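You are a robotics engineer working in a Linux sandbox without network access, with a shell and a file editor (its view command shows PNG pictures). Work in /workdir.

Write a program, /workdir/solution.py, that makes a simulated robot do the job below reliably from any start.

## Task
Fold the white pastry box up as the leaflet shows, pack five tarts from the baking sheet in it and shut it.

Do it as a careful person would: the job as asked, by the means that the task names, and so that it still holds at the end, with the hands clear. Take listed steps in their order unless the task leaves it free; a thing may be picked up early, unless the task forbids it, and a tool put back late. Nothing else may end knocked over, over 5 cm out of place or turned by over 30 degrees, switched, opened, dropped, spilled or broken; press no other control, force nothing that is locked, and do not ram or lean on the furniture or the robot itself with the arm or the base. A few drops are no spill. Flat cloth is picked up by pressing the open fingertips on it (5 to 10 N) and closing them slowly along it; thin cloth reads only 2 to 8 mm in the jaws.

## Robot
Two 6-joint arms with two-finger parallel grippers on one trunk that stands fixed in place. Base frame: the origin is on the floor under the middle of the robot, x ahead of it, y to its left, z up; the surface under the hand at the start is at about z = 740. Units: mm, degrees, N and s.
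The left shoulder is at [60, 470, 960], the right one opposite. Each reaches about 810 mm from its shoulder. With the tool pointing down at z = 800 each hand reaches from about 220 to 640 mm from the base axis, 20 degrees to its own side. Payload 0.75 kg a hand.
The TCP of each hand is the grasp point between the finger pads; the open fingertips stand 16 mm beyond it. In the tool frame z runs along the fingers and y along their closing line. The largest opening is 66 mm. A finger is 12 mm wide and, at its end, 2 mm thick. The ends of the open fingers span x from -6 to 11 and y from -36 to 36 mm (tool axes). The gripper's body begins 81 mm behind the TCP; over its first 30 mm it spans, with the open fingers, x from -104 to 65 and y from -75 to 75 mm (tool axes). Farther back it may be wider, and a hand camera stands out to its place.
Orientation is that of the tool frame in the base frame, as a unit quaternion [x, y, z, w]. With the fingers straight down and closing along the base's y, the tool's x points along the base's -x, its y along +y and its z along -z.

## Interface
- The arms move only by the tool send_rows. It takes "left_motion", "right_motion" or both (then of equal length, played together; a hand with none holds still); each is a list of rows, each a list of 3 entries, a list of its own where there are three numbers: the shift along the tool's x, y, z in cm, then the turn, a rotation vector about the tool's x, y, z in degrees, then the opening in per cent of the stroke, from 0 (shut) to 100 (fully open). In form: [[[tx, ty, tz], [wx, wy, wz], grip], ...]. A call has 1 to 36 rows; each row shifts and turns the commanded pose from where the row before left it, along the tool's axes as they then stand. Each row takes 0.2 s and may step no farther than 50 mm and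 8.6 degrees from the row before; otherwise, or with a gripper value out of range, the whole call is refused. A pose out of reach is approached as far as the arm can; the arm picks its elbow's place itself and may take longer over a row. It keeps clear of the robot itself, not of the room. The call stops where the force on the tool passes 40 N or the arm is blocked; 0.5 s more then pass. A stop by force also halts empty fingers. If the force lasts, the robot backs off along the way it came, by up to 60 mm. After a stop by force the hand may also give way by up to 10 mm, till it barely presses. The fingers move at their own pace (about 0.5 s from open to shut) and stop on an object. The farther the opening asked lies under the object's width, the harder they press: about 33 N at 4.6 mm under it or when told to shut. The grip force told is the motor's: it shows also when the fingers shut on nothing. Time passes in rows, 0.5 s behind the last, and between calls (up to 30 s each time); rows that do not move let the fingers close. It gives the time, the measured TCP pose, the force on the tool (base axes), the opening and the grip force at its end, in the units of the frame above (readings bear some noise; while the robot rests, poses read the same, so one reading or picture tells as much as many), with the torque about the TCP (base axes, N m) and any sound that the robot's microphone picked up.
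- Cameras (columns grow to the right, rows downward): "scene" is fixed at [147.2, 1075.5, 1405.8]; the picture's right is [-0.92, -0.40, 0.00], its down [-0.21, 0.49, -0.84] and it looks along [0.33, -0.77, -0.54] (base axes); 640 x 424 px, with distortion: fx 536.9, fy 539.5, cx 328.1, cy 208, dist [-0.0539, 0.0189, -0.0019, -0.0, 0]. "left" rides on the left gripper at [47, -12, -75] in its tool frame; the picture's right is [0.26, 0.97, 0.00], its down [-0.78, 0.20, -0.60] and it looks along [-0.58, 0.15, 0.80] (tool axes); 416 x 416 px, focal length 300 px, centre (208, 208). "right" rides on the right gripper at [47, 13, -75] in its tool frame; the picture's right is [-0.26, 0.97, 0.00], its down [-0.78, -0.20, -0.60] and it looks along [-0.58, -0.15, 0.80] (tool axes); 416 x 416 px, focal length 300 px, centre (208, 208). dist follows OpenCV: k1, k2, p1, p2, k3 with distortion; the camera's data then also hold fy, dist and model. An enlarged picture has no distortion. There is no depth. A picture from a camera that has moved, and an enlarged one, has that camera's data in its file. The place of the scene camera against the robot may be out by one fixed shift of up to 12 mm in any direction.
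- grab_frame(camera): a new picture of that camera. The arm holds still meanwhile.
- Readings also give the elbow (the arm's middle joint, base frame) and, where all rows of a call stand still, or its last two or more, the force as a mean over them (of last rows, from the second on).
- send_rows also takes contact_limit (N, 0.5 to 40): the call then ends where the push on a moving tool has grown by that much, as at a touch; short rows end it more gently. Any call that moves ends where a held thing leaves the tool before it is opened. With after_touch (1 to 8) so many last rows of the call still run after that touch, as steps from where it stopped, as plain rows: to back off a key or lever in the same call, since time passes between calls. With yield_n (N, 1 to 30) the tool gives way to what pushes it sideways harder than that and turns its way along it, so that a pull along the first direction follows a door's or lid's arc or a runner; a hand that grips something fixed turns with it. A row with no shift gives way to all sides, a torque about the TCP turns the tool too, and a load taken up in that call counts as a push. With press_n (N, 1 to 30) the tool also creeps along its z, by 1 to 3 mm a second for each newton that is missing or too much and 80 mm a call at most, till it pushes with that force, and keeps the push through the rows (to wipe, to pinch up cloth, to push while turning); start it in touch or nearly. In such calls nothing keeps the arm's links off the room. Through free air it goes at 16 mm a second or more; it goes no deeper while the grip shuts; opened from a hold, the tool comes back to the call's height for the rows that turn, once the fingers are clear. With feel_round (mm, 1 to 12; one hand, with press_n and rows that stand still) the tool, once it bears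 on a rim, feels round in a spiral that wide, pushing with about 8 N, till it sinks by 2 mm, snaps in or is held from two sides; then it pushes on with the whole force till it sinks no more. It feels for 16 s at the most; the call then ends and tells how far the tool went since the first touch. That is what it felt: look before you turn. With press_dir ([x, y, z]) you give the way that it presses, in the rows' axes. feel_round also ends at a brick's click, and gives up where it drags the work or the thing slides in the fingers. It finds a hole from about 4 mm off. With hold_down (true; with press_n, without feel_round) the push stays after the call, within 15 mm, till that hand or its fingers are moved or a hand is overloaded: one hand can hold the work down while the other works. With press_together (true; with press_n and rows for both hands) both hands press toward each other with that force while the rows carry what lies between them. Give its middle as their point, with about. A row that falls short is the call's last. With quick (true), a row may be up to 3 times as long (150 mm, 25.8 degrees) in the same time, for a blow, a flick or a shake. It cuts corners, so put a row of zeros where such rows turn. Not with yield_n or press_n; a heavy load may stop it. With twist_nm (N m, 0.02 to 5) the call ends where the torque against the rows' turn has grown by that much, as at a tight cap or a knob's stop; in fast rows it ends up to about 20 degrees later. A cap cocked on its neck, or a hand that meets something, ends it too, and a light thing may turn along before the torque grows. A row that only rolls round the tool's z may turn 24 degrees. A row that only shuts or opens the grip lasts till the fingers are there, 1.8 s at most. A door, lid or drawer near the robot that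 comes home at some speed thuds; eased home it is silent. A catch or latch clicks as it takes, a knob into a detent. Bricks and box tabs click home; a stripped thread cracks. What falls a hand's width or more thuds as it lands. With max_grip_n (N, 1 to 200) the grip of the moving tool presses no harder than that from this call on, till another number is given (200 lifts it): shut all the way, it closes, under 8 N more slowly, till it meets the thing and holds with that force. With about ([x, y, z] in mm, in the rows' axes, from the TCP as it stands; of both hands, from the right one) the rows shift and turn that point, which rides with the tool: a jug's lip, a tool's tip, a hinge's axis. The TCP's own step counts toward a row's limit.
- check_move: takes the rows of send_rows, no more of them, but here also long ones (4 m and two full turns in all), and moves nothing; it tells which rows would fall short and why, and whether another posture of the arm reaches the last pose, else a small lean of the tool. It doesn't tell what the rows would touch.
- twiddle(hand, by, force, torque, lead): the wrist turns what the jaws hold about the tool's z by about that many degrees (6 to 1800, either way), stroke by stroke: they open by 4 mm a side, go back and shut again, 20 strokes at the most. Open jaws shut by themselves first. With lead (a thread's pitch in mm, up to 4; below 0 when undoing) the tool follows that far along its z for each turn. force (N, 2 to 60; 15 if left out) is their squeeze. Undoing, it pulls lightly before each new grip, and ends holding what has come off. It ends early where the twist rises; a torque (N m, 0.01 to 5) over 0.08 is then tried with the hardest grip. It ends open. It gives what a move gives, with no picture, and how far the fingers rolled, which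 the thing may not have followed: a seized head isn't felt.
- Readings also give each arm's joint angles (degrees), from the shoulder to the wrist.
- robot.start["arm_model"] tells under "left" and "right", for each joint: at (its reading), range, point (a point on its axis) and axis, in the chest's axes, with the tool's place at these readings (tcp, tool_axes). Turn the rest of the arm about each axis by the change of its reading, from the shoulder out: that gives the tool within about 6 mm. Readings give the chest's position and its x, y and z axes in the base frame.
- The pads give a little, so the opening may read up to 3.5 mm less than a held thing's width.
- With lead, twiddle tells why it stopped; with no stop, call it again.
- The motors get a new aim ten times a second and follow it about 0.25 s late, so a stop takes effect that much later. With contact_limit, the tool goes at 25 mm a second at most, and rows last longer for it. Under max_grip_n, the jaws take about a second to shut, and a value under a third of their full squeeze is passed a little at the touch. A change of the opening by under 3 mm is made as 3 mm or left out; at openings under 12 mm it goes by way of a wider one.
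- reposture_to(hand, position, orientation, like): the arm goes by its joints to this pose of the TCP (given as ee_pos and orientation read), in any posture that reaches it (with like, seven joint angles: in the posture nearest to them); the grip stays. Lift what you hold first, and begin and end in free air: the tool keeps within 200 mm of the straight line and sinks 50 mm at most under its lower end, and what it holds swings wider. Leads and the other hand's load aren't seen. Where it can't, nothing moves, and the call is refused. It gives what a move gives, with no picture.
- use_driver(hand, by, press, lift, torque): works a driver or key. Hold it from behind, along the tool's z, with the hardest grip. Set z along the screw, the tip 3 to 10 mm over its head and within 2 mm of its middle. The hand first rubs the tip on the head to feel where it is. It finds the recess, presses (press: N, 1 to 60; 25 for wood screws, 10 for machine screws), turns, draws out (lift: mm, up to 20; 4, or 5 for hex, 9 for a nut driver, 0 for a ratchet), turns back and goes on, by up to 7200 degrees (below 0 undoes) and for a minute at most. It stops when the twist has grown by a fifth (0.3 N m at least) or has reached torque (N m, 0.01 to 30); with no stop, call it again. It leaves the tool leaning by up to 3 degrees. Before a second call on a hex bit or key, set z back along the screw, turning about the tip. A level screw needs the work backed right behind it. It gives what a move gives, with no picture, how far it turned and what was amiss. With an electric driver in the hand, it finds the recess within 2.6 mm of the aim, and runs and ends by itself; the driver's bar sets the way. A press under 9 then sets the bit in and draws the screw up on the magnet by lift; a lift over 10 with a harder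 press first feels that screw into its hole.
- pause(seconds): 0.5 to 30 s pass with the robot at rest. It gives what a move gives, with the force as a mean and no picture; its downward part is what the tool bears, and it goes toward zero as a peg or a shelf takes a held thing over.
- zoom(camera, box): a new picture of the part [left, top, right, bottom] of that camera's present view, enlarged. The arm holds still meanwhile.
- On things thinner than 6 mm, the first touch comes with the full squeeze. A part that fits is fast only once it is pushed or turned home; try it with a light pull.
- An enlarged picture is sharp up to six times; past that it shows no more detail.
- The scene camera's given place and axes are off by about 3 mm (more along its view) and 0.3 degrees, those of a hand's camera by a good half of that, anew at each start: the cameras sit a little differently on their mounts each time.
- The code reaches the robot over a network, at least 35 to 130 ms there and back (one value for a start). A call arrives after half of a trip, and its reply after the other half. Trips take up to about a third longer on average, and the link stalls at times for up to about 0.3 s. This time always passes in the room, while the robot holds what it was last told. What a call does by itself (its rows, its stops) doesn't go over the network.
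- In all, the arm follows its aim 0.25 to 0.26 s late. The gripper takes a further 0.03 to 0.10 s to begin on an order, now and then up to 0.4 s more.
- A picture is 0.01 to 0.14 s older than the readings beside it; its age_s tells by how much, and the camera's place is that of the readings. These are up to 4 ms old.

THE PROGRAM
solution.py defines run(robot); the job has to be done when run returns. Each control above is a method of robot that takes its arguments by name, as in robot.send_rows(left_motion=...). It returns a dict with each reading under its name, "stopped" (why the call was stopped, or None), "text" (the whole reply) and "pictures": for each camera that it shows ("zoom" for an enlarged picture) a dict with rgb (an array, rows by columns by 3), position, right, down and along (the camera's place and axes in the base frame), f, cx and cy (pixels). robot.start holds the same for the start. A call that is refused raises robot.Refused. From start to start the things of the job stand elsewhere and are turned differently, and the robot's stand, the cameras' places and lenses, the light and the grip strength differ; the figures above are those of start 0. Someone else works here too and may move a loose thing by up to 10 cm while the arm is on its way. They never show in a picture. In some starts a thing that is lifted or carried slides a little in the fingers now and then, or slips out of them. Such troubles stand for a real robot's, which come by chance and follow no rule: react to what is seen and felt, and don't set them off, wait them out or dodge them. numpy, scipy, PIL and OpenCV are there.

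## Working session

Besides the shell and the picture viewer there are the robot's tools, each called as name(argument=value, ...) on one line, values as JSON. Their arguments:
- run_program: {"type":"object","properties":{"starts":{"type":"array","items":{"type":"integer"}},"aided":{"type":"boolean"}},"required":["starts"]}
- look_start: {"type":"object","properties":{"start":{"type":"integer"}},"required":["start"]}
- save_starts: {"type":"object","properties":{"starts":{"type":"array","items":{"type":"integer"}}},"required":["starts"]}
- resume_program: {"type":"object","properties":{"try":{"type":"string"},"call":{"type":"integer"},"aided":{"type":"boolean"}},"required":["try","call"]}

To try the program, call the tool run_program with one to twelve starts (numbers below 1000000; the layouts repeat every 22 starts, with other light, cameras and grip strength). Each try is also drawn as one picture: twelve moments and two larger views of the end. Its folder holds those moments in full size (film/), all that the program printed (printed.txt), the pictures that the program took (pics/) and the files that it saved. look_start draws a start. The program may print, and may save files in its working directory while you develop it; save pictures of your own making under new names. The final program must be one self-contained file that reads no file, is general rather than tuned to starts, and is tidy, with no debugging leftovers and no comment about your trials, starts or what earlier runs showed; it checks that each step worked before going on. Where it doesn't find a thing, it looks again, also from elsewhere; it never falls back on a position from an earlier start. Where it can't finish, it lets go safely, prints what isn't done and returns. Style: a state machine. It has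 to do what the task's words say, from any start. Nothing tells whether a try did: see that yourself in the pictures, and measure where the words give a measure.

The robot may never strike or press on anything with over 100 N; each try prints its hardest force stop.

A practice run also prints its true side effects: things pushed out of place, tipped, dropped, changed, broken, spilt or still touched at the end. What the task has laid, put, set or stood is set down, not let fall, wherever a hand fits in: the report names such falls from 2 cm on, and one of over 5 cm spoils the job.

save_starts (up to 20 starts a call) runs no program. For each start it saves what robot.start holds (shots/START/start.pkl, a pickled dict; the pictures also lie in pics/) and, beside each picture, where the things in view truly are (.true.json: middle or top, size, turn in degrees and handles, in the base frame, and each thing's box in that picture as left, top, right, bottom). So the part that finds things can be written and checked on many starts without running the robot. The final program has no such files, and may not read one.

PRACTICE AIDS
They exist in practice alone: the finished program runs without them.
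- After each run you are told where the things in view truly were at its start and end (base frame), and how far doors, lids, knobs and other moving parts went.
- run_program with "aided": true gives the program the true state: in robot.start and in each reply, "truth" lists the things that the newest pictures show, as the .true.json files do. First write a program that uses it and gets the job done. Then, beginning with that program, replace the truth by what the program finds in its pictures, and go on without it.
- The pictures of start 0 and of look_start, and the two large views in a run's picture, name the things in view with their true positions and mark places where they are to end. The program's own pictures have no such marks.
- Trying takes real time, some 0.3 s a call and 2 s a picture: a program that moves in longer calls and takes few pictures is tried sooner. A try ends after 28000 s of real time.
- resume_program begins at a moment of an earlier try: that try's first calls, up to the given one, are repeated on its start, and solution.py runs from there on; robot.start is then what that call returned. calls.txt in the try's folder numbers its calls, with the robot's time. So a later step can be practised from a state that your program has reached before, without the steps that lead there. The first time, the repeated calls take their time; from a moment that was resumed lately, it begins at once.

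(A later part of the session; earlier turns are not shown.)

```bash
cd /workdir && ls -la . src dev runs | head -150
```

```text
.:
total 96
drwxr-xr-x  9 agent agent  4096 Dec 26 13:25 .
drwxr-xr-x 22 root  root   4096 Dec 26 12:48 ..
drwxr-xr-x  2 agent agent  4096 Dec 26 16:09 __pycache__
drwxr-xr-x  2 agent agent  4096 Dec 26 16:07 dev
drwxr-xr-x  2 agent agent  4096 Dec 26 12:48 pics
drwxr-xr-x 53 agent agent  4096 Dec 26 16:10 runs
drwxr-xr-x 22 agent agent  4096 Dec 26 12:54 shots
-rw-r--r--  1 agent agent 49160 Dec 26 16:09 solution.py
drwxr-xr-x  2 agent agent  4096 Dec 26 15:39 src
drwxr-xr-x  3 agent agent  4096 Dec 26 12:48 start0

dev:
total 16468
drwxr-xr-x 2 agent agent    4096 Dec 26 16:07 .
drwxr-xr-x 9 agent agent    4096 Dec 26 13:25 ..
-rw-r--r-- 1 agent agent     924 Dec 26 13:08 a1.py
-rw-r--r-- 1 agent agent    1072 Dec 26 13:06 a2.py
-rw-r--r-- 1 agent agent    1619 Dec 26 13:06 a3.py
-rw-r--r-- 1 agent agent     733 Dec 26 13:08 a4.py
-rw-r--r-- 1 agent agent     958 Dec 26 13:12 a5.py
-rw-r--r-- 1 agent agent     734 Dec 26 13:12 a6.py
-rw-r--r-- 1 agent agent    1847 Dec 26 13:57 a7.py
-rwxr-xr-x 1 agent agent     153 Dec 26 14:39 b.sh
-rw-r--r-- 1 agent agent  116138 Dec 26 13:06 cal1.pkl
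-rw-r--r-- 1 agent agent    2609 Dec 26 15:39 calib.py
-rw-r--r-- 1 agent agent     493 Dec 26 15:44 d1.py
-rw-r--r-- 1 agent agent    3966 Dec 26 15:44 dry.py
-rw-r--r-- 1 agent agent    1339 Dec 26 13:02 e1.py
-rw-r--r-- 1 agent agent     382 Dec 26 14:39 e10.py
-rw-r--r-- 1 agent agent    1667 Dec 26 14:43 e11.py
-rw-r--r-- 1 agent agent    2244 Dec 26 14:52 e12.py
-rw-r--r-- 1 agent agent     277 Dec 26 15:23 e13.py
-rw-r--r-- 1 agent agent     622 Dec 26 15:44 e14.py
-rw-r--r-- 1 agent agent    1721 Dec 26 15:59 e15.py
-rw-r--r-- 1 agent agent     664 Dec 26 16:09 e16.py
-rw-r--r-- 1 agent agent    1293 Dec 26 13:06 e2.py
-rw-r--r-- 1 agent agent    2226 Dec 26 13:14 e3.py
-rw-r--r-- 1 agent agent    1642 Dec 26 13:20 e4.py
-rw-r--r-- 1 agent agent    1431 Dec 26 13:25 e5.py
-rw-r--r-- 1 agent agent     699 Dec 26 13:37 e6.py
-rw-r--r-- 1 agent agent    1483 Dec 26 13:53 e7.py
-rw-r--r-- 1 agent agent     745 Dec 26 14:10 e8.py
-rw-r--r-- 1 agent agent    1902 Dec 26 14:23 e9.py
-rw-r--r-- 1 agent agent    3768 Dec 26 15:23 fold.py
-rw-r--r-- 1 agent agent     894 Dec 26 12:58 geo.py
-rw-r--r-- 1 agent agent    5252 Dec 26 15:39 h.py
-rw-r--r-- 1 agent agent    3581 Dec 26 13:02 k0.py
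-rw-r--r-- 1 agent agent   67305 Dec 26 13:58 lay.pkl
-rw-r--r-- 1 agent agent     485 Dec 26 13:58 lay.py
-rw-r--r-- 1 agent agent    1418 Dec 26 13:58 lay2.py
-rw-r--r-- 1 agent agent 2361527 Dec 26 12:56 leaf.png
-rw-r--r-- 1 agent agent 3543518 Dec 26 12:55 m0.png
-rw-r--r-- 1 agent agent 3471409 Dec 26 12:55 m1.png
-rw-r--r-- 1 agent agent    1121 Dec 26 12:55 mont.py
-rw-r--r-- 1 agent agent    3545 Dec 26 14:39 old_moves.py
-rw-r--r-- 1 agent agent     854 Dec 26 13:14 sheet.py
-rw-r--r-- 1 agent agent     747 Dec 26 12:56 stitch.py
-rw-r--r-- 1 agent agent 3190146 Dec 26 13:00 top.png
-rw-r--r-- 1 agent agent    1066 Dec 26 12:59 top.py
-rw-r--r-- 1 agent agent     905 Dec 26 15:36 top2.py
-rw-r--r-- 1 agent agent 2646274 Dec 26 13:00 top_raw.png
-rw-r--r-- 1 agent agent 1269343 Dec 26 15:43 v.png
-rw-r--r-- 1 agent agent    7897 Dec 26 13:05 v0.py

runs:
total 212
drwxr-xr-x 53 agent agent 4096 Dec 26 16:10 .
drwxr-xr-x  9 agent agent 4096 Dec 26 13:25 ..
drwxr-xr-x  4 agent agent 4096 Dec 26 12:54 002_start0
drwxr-xr-x  4 agent agent 4096 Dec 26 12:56 003_start5
drwxr-xr-x  4 agent agent 4096 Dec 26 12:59 004_start1
drwxr-xr-x  4 agent agent 4096 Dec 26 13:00 005_start1
drwxr-xr-x  4 agent agent 4096 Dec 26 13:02 006_start1
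drwxr-xr-x  4 agent agent 4096 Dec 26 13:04 007_start1
drwxr-xr-x  4 agent agent 4096 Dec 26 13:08 008_start2
drwxr-xr-x  4 agent agent 4096 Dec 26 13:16 009_start12
drwxr-xr-x  4 agent agent 4096 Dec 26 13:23 010_start12
drwxr-xr-x  4 agent agent 4096 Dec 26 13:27 011_start12
drwxr-xr-x  4 agent agent 4096 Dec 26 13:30 012_start12
drwxr-xr-x  4 agent agent 4096 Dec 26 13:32 013_start12
drwxr-xr-x  4 agent agent 4096 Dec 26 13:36 014_start12
drwxr-xr-x  4 agent agent 4096 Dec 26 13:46 015_start12
drwxr-xr-x  4 agent agent 4096 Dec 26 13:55 016_start0
drwxr-xr-x  4 agent agent 4096 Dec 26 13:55 016_start12
drwxr-xr-x  4 agent agent 4096 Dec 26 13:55 016_start5
drwxr-xr-x  4 agent agent 4096 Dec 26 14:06 017_start12
drwxr-xr-x  4 agent agent 4096 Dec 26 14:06 017_start19
drwxr-xr-x  4 agent agent 4096 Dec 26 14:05 017_start2
drwxr-xr-x  4 agent agent 4096 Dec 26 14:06 017_start4
drwxr-xr-x  4 agent agent 4096 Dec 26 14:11 018_start12
drwxr-xr-x  4 agent agent 4096 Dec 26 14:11 018_start19
drwxr-xr-x  4 agent agent 4096 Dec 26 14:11 018_start2
drwxr-xr-x  4 agent agent 4096 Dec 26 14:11 018_start4
drwxr-xr-x  4 agent agent 4096 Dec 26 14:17 019_start12
drwxr-xr-x  4 agent agent 4096 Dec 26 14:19 020_start12
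drwxr-xr-x  4 agent agent 4096 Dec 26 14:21 021_start12
drwxr-xr-x  4 agent agent 4096 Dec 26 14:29 022_start12
drwxr-xr-x  4 agent agent 4096 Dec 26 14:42 023_start19
drwxr-xr-x  4 agent agent 4096 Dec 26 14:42 023_start2
drwxr-xr-x  4 agent agent 4096 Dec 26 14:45 024_start2
drwxr-xr-x  4 agent agent 4096 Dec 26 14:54 025_start15
drwxr-xr-x  4 agent agent 4096 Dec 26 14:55 025_start6
drwxr-xr-x  4 agent agent 4096 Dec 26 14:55 025_start8
drwxr-xr-x  4 agent agent 4096 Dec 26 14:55 025_start9
drwxr-xr-x  4 agent agent 4096 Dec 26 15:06 026_start6
drwxr-xr-x  4 agent agent 4096 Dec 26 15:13 027_start6
drwxr-xr-x  4 agent agent 4096 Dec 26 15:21 028_start6
drwxr-xr-x  4 agent agent 4096 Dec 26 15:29 029_start15
drwxr-xr-x  4 agent agent 4096 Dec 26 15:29 029_start6
drwxr-xr-x  4 agent agent 4096 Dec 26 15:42 030_start11
drwxr-xr-x  4 agent agent 4096 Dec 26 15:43 030_start15
drwxr-xr-x  4 agent agent 4096 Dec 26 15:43 030_start7
drwxr-xr-x  4 agent agent 4096 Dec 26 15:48 031_start15
drwxr-xr-x  4 agent agent 4096 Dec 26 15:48 031_start7
drwxr-xr-x  4 agent agent 4096 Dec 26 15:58 032_start15
drwxr-xr-x  4 agent agent 4096 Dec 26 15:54 032_start7
drwxr-xr-x  4 agent agent 4096 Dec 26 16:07 033_start15
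drwxr-xr-x  4 agent agent 4096 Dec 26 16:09 034_start17
drwxr-xr-x  4 agent agent 4096 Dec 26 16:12 035_start17

src:
total 56
drwxr-xr-x 2 agent agent  4096 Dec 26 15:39 .
drwxr-xr-x 9 agent agent  4096 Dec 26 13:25 ..
-rw-r--r-- 1 agent agent  9442 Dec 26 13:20 a_geometry.py
-rw-r--r-- 1 agent agent 14678 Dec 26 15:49 b_vision.py
-rw-r--r-- 1 agent agent  7650 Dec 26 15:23 c_rig.py
-rw-r--r-- 1 agent agent  8865 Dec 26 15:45 d_hands.py
```

```bash
cd /workdir && cat src/a_geometry.py src/c_rig.py
```

```text
"""Fold the pastry box, pack five tarts in it and shut it.

Lengths are in mm and crease angles in degrees. The box frame lies in the middle of the floor panel:
u points to the lid, v to the left, w up.
"""
import cv2
import numpy as np
from scipy.spatial.transform import Rotation

TABLE = 740.0
HANDS = ('left', 'right')


# ---------------------------------------------------------------- geometry

def rot(vector):
    return Rotation.from_rotvec(vector).as_matrix()


def rotvec(matrix):
    return Rotation.from_matrix(matrix).as_rotvec()


def rx(degrees):
    return rot([np.radians(degrees), 0, 0])


def ry(degrees):
    return rot([0, np.radians(degrees), 0])


def rz(degrees):
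    return rot([0, 0, np.radians(degrees)])


def pose(place=(0, 0, 0), turn=np.eye(3)):
    T = np.eye(4)
    T[:3, :3], T[:3, 3] = turn, place
    return T


def inv(T):
    return pose(-T[:3, :3].T @ T[:3, 3], T[:3, :3].T)


def apply(T, points):
    return np.asarray(points, float) @ T[:3, :3].T + T[:3, 3]


def from_twist(x):
    return pose(x[:3], rot(x[3:6]))


def to_twist(T):
    return np.r_[T[:3, 3], rotvec(T[:3, :3])]


def from_axes(place, x, y, z):
    return pose(place, Rotation.from_matrix(np.array([x, y, z], float).T).as_matrix())


def tool(yaw=0, lean=0, toward=0):
    """Fingers down and turned by yaw, then leaning so that they point toward the given bearing."""
    return rz(toward) @ ry(-lean) @ rz(yaw - toward) @ np.diag([-1.0, 1, -1])


def between(A, B, mm, degrees, least=1):
    """Even steps from pose A (left out) to pose B."""
    shift, turn = B[:3, 3] - A[:3, 3], rotvec(A[:3, :3].T @ B[:3, :3])
    n = int(np.ceil(max(1, least, np.linalg.norm(shift) / mm, np.degrees(np.linalg.norm(turn)) / degrees)))
    return [pose(A[:3, 3] + shift * k / n, A[:3, :3] @ rot(turn * k / n)) for k in range(1, n + 1)]


class Kinematics:
    """One arm's joints, as its motors read them."""
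    JOINTS = [0, 1, 3, 4, 5, 6]

    def __init__(self, model, chest):
        self.home = np.radians(model['at'])[self.JOINTS]
        self.limits = np.radians(model['range'])[self.JOINTS]
        self.points = np.array(model['point'])[self.JOINTS] + chest
        axes = np.array(model['axis'])[self.JOINTS]
        self.axes = axes / np.linalg.norm(axes, axis=1)[:, None]
        self.tcp = from_axes(np.array(model['tcp']) + chest, *model['tool_axes'])

    def chain(self, q):
        """The tool's pose, with each joint's place and axis."""
        T, points, axes = np.eye(4), [], []
        for point, axis, R in zip(self.points, self.axes, rot(self.axes * (q - self.home)[:, None])):
            points.append(apply(T, point))
            axes.append(T[:3, :3] @ axis)
            T = T @ pose(point - R @ point, R)
        return T @ self.tcp, np.array(points), np.array(axes)

    def forward(self, q):
        return self.chain(q)[0]

    def jacobian(self, q):
        T, points, axes = self.chain(q)
        return T, np.vstack([np.cross(axes, T[:3, 3] - points).T, axes.T])

    def inverse(self, goal, q):
        """The joint angles nearest to q that reach the goal, and by how much they miss it."""
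        weight = np.array([1, 1, 1, 200, 200, 200.0])
        for _ in range(30):
            T, J = self.jacobian(q)
            miss = np.r_[goal[:3, 3] - T[:3, 3], rotvec(goal[:3, :3] @ T[:3, :3].T)] * weight
            if np.linalg.norm(miss) < 0.03:
                break
            J = J * weight[:, None]
            step = np.linalg.solve(J.T @ J + 25 * np.eye(6), J.T @ miss)
            q = np.clip(q + step * min(1, 0.4 / np.abs(step).max()), *self.limits.T)
        return q, np.linalg.norm(miss)


# ---------------------------------------------------------------- the blank

def mirrored(outline):
    return [(u, -v) for u, v in outline[::-1]]


def whole(half):
    return half + mirrored(half)


HALF_CARD = 1.5
SIDE = [(71, 99), (71, 144), (-71, 144), (-71, 99)]
FRONT_EAR = [(-71, 102.3), (-71, 142.4), (-109.5, 142.4), (-129.3, 132.4), (-129.3, 102.3)]
BACK_EAR = [(71, 142.4), (71, 102.3), (123.5, 102.3), (123.5, 132.4), (103.5, 142.4)]
WING = [(250.2, 94.5), (236.4, 131.2), (166.7, 131.2), (152, 124), (140.5, 116.5), (132.4, 109), (127.5, 101),
        (125.7, 94.5)]
INNER = [(-126, 96.5), (-168.8, 93.7), (-168.8, 71.5), (-171.8, 70), (-171.8, 38.7), (-168.8, 37)]
SLOT = [(-69.5, 36.3), (-69.5, 72.8), (-65, 72.8), (-65, 36.3)]
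# name: the panel it hangs on, a point of its crease, the crease's axis, its outline in the flat blank
PANELS = {
    'floor': (None, (0, 0), (1, 0), whole([(74, 99), (-74, 99)])),
    'sideL': ('floor', (0, 99), (1, 0), SIDE),
    'sideR': ('floor', (0, -99), (-1, 0), mirrored(SIDE)),
    'earFL': ('sideL', (-71, 0), (0, 1), FRONT_EAR),
    'earFR': ('sideR', (-71, 0), (0, 1), mirrored(FRONT_EAR)),
    'earBL': ('sideL', (71, 0), (0, -1), BACK_EAR),
    'earBR': ('sideR', (71, 0), (0, -1), mirrored(BACK_EAR)),
    'front': ('floor', (-74, 0), (0, 1), whole([(-74, 100.5), (-119, 100.5)])),
    'top': ('front', (-119, 0), (0, 1), whole([(-119, 96.5), (-126, 96.5)])),
    'inner': ('top', (-126, 0), (0, 1), whole(INNER)),
    'back': ('floor', (74, 0), (0, -1), whole([(119.5, 99.2), (74, 99.2)])),
    'lid': ('back', (119.5, 0), (0, -1), whole([(257, 94.5), (119.5, 94.5)])),
    'flap': ('lid', (257, 0), (0, -1), whole([(294.2, 77.6), (257, 89)])),
    'wingL': ('lid', (0, 94.5), (1, 0), WING),
    'wingR': ('lid', (0, -94.5), (-1, 0), mirrored(WING)),
}
INDEX = {name: i for i, name in enumerate(PANELS)}
PARENT = [INDEX.get(panel[0], -1) for panel in PANELS.values()]
PIVOTS = np.array([panel[1] + (0,) for panel in PANELS.values()], float)
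AXES = np.array([panel[2] + (0,) for panel in PANELS.values()], float)
MASK_ORIGIN = (180, 150)


def blank_tables():
    """Which creases carry each panel, each panel's mask, and samples of all outlines.

    A sample holds its panel, its place, its tangent, its outward normal and the panel across a crease (or -1).
    """
    carried = np.zeros((len(PANELS), len(PANELS)), bool)
    masks = np.zeros((len(PANELS), 300, 480), np.uint8)
    for i, panel in enumerate(PANELS.values()):
        cv2.fillPoly(masks[i], [np.int32((np.array(panel[3]) + MASK_ORIGIN) * 16)], 1, shift=4)
        if i:
            carried[i] = carried[PARENT[i]]
            carried[i, i] = True
    samples = []
    for i, panel in enumerate(PANELS.values()):
        joined = [j for j in range(len(PANELS)) if PARENT[j] == i or PARENT[i] == j]
        for loop in [panel[3]] + ([] if i else [SLOT, mirrored(SLOT)]):
            for a, b in zip(np.array(loop, float), np.roll(loop, -1, 0)):
                length = np.linalg.norm(b - a)
                tangent, count = (b - a) / length, int(length / 4)
                outward = np.array([tangent[1], -tangent[0]])
                for k in range(count):
                    place = a + (b - a) * (k + 0.5) / count
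                    col, row = np.round(place + 1.2 * outward + MASK_ORIGIN).astype(int)
                    across = [j for j in joined if masks[j, row, col]] + [-1]
                    samples.append([i, *place, *tangent, *outward, across[0]])
    return carried, masks, np.array(samples)


CARRIED, MASKS, SAMPLES = blank_tables()


def panel_frames(angles):
    """Each panel's move from the flat blank to its folded place, in the box frame."""
    turns = rot(AXES * np.radians(angles)[:, None])
    frames = [np.eye(4)]
    for i in range(1, len(PANELS)):
        frames.append(frames[PARENT[i]] @ pose(PIVOTS[i] - turns[i] @ PIVOTS[i], turns[i]))
    return np.array(frames)


def hidden(frames, eye, points, owners):
    """Which points some panel other than their own hides from the eye."""
    result = np.zeros(len(points), bool)
    for i, frame in enumerate(frames):
        local, e = apply(inv(frame), points), apply(inv(frame), eye)
        for w in (-1.2, 1.2):
            t = (w - local[:, 2]) / (e[2] - local[:, 2] + 1e-9)
            hit = local[:, :2] + t[:, None] * (e[:2] - local[:, :2]) + MASK_ORIGIN
            near = (t > 0.006) & (t < 1) & (owners != i) & (hit > 0).all(1) & (hit < (479, 299)).all(1)
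            col, row = np.round(hit[near]).astype(int).T
            result[near] |= MASKS[i, row, col] > 0
    return result


def visible_edges(angles, eye):
    """Outline samples that the eye sees: panel, place, tangent, outward normal, and whether the edge is cut."""
    frames = panel_frames(angles)
    panel, across = SAMPLES[:, 0].astype(int), SAMPLES[:, 7].astype(int)
    height = np.einsum('ki,ki->k', frames[:, :3, 2], eye - frames[:, :3, 3])
    face = np.sign(height)
    crease, bend = across >= 0, angles[np.maximum(panel, across)]
    shared = crease & (face[panel] == face[across])
    inset = shared * face[panel] * HALF_CARD * np.tan(np.radians(np.clip(bend, -90, 90)) / 2)
    flat = np.c_[SAMPLES[:, 1:3] - SAMPLES[:, 5:7] * inset[:, None], face[panel] * HALF_CARD]
    R = frames[panel, :3, :3]
    points = np.einsum('nij,nj->ni', R, flat) + frames[panel, :3, 3]
    keep = ~crease | ((np.abs(bend) > 35) & (~shared | (panel > across)))
    keep &= np.abs(height[panel]) > 0.1 * np.linalg.norm(eye - points, axis=1)
    keep[keep] = ~hidden(frames, eye, points[keep], panel[keep])
    tangent = np.einsum('nij,nj->ni', R[:, :, :2], SAMPLES[:, 3:5])
    outward = np.einsum('nij,nj->ni', R[:, :, :2], SAMPLES[:, 5:7])
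    return panel[keep], points[keep], tangent[keep], outward[keep], ~crease[keep]


# ---------------------------------------------------------------- moving and looking

FULL_GAP = 66.0
TIP_X, TIP_Z, TIP_THICKNESS = 2.0, 16.0, 2.5
FIRM = 12.0


class Trouble(Exception):
    """A step cannot go on as planned."""


class Arm:
    """What one arm was last told, and where its motors stand.

    The joints are soft: each lags by a sag and by a drag against its last motion, and both grow with the lever
    that the hand's weight has on it.
    """
    SAG, SAG_PER_MM = np.radians([-0.05, 0.65, -0.23, 0.05, 0, -0.1]), np.radians([0, 39, 5, 50, 41, 0]) / 1e4
    DRAG, DRAG_PER_MM = np.radians([0.13, -0.16, 0.06, 0.17, 0.17, 0.13]), np.radians([0, 22, 13, 0, 0, 0]) / 1e4
    STIFFNESS = 1000 * np.array([45, 265, 227, 15, 37, 15.0])

    def __init__(self, kinematics):
        self.kinematics, self.q = kinematics, kinematics.home.copy()
        self.opening = self.gap = FULL_GAP
        self.restart(kinematics.tcp)

    def restart(self, aim):
        self.aim, self.goal, self.led = aim, self.q, self.q
        self.slack, self.trim, self.wrench = np.zeros(6), np.zeros(6), np.zeros(6)

    def row_to(self, q, wrench, opening):
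        """The row that brings the joints to q while the tool exerts this force and moment."""
        T, J = self.kinematics.jacobian(q)
        lever = J.T @ np.r_[0, 0, 1, np.cross(-100 * T[:3, 2], (0, 0, 1))]
        self.trim = self.trim * np.exp(-np.abs(q - self.goal).max() / 1.5)
        led = q + J.T @ wrench / self.STIFFNESS + self.trim
        if max(wrench[2], self.wrench[2]) > -FIRM:
            self.slack = np.clip(self.slack + (led - self.led) / np.radians(0.12), -1, 1)
        drag = np.maximum(self.DRAG + self.DRAG_PER_MM * np.abs(lever), 0)
        aim = self.kinematics.forward(led + self.SAG + self.SAG_PER_MM * lever + self.slack * drag)
        step = to_twist(inv(self.aim) @ aim)
        step /= max(1, np.linalg.norm(step[:3]) / 49, np.degrees(np.linalg.norm(step[3:])) / 8.5)
        self.goal, self.led, self.aim, self.wrench, self.opening = q, led, self.aim @ from_twist(step), wrench, opening
        return [(step[:3] / 10).tolist(), np.degrees(step[3:]).tolist(), float(100 * opening / FULL_GAP)]


class Stop:
    """A point of a hand's way: the tool's pose, its opening, and the push that it exerts at a point of the tool."""

    def __init__(self, place, opening=None, push=(0, 0, 0), at=(TIP_X, 0, TIP_Z), moment=(0, 0, 0)):
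        self.place, self.opening = place, opening
        self.wrench = np.r_[push, np.cross(place[:3, :3] @ at, push) + moment]


class Rig:
    """The robot, moved in true poses: the belief's calibration turns them into the motors' terms."""

    def __init__(self, robot):
        self.robot, self.belief = robot, Belief(robot.start)
        self.arms = {hand: Arm(self.belief.arms[hand]) for hand in HANDS}
        self.reply = robot.start

    def told(self, hand):
        return pose(self.reply[hand + '_ee_pos'], Rotation.from_quat(self.reply[hand + '_orientation']).as_matrix())

    def read(self, reply):
        self.reply = reply
        for hand, arm in self.arms.items():
            near = np.radians(reply[hand + '_joint angles'])[Kinematics.JOINTS]
            arm.q, arm.gap = arm.kinematics.inverse(self.told(hand), near)[0], reply[hand + '_finger_gap']

    def at(self, hand):
        return self.belief.tool_pose(hand, self.arms[hand].q)

    def bound_for(self, hand):
        return self.belief.tool_pose(hand, self.arms[hand].goal)

    def swing(self, hand, place):
        """Go through free air by the joints. This also fixes the commanded pose, which rows only add to."""
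        arm = self.arms[hand]
        q, miss = self.belief.joints_for(hand, place, arm.kinematics.home)
        aim = arm.kinematics.forward(q)
        self.read(self.robot.reposture_to(hand=hand, position=aim[:3, 3].tolist(),
                                          orientation=Rotation.from_matrix(aim[:3, :3]).as_quat().tolist(),
                                          like=np.insert(np.degrees(q), 2, 0).tolist()))
        arm.restart(aim)

    def plan(self, hand, stops, mm=35, degrees=7):
        """Joint angles, wrench and opening for each row of the way through these stops."""
        arm = self.arms[hand]
        rows, q, place, wrench, opening = [], arm.goal, self.bound_for(hand), arm.wrench, arm.opening
        for stop in stops:
            stop = stop if isinstance(stop, Stop) else Stop(stop)
            change, widen = stop.wrench - wrench, 0 if stop.opening is None else stop.opening - opening
            steps = between(place, stop.place, mm, degrees, np.linalg.norm(change[:3]) / 3)
            for k, step in enumerate(steps, 1):
                q, miss = self.belief.joints_for(hand, step, q)
                if miss > 2:
                    raise Trouble(f'the {hand} hand does not reach {step[:3, 3].round()}')
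                rows.append((q, wrench + change * k / len(steps), opening + widen * k / len(steps)))
            place, wrench, opening = stop.place, stop.wrench, opening + widen
        return rows

    def play(self, plans, **options):
        """Play the hands' plans together; a shorter one waits at its end."""
        length = max(map(len, plans.values()))
        for first in range(0, length, 36):
            motions = {hand + '_motion': [self.arms[hand].row_to(*rows[min(k, len(rows) - 1)])
                                          for k in range(first, min(first + 36, length))]
                       for hand, rows in plans.items()}
            self.read(self.robot.send_rows(**motions, **options))
            if self.reply['stopped']:
                for hand in plans:
                    self.arms[hand].restart(self.told(hand))
                raise Trouble(f"a move was stopped: {self.reply['stopped']}")

    def move(self, hand, *stops, mm=35, degrees=7, **options):
        self.play({hand: self.plan(hand, stops, mm, degrees)}, **options)

    def settle(self, hand, mm=1.5):
        """In free air: correct the aim till the fingertips are this near to their goal."""
        arm = self.arms[hand]
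        for _ in range(3):
            tip = (TIP_X, 0, TIP_Z)
            if np.linalg.norm(apply(self.at(hand), tip) - apply(self.bound_for(hand), tip)) < mm:
                return
            arm.trim = arm.trim + 0.7 * np.clip(arm.goal - arm.q, -0.03, 0.03)
            self.grip(hand, arm.opening)

    def grip(self, hand, opening, **options):
        arm = self.arms[hand]
        self.play({hand: [(arm.goal, arm.wrench, opening)]}, **options)

    def wait(self, seconds):
        self.read(self.robot.pause(seconds=seconds))

    def view(self, camera):
        view = View(camera, self.robot.grab_frame(camera=camera)['pictures'][camera])
        if camera not in HANDS:
            return view, None
        arm = self.arms[camera]
        return view, arm.kinematics.inverse(view.told @ inv(self.belief.mounts[camera]), arm.q)[0]

    def look(self, camera):
        """Take a picture and learn from it. Gives the fit, or None where the box was not made out."""
        view, q = self.view(camera)
        fit = self.belief.measure(view, q)
        if fit is None or fit.matched.sum() < max(25, 0.3 * len(fit.matched)):
            return None
        self.belief.absorb(view, q, fit)
        return fit

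    def viewpoint(self, hand, turn, target, distance):
        """The tool pose from which the hand's camera has the target over the fingertips."""
        mount = self.belief.mounts[hand]
        ray = mount[:3, :3] @ np.array([0, -0.2, 1])
        return pose(target - turn @ (mount[:3, 3] + distance * ray / np.linalg.norm(ray)), turn)
```

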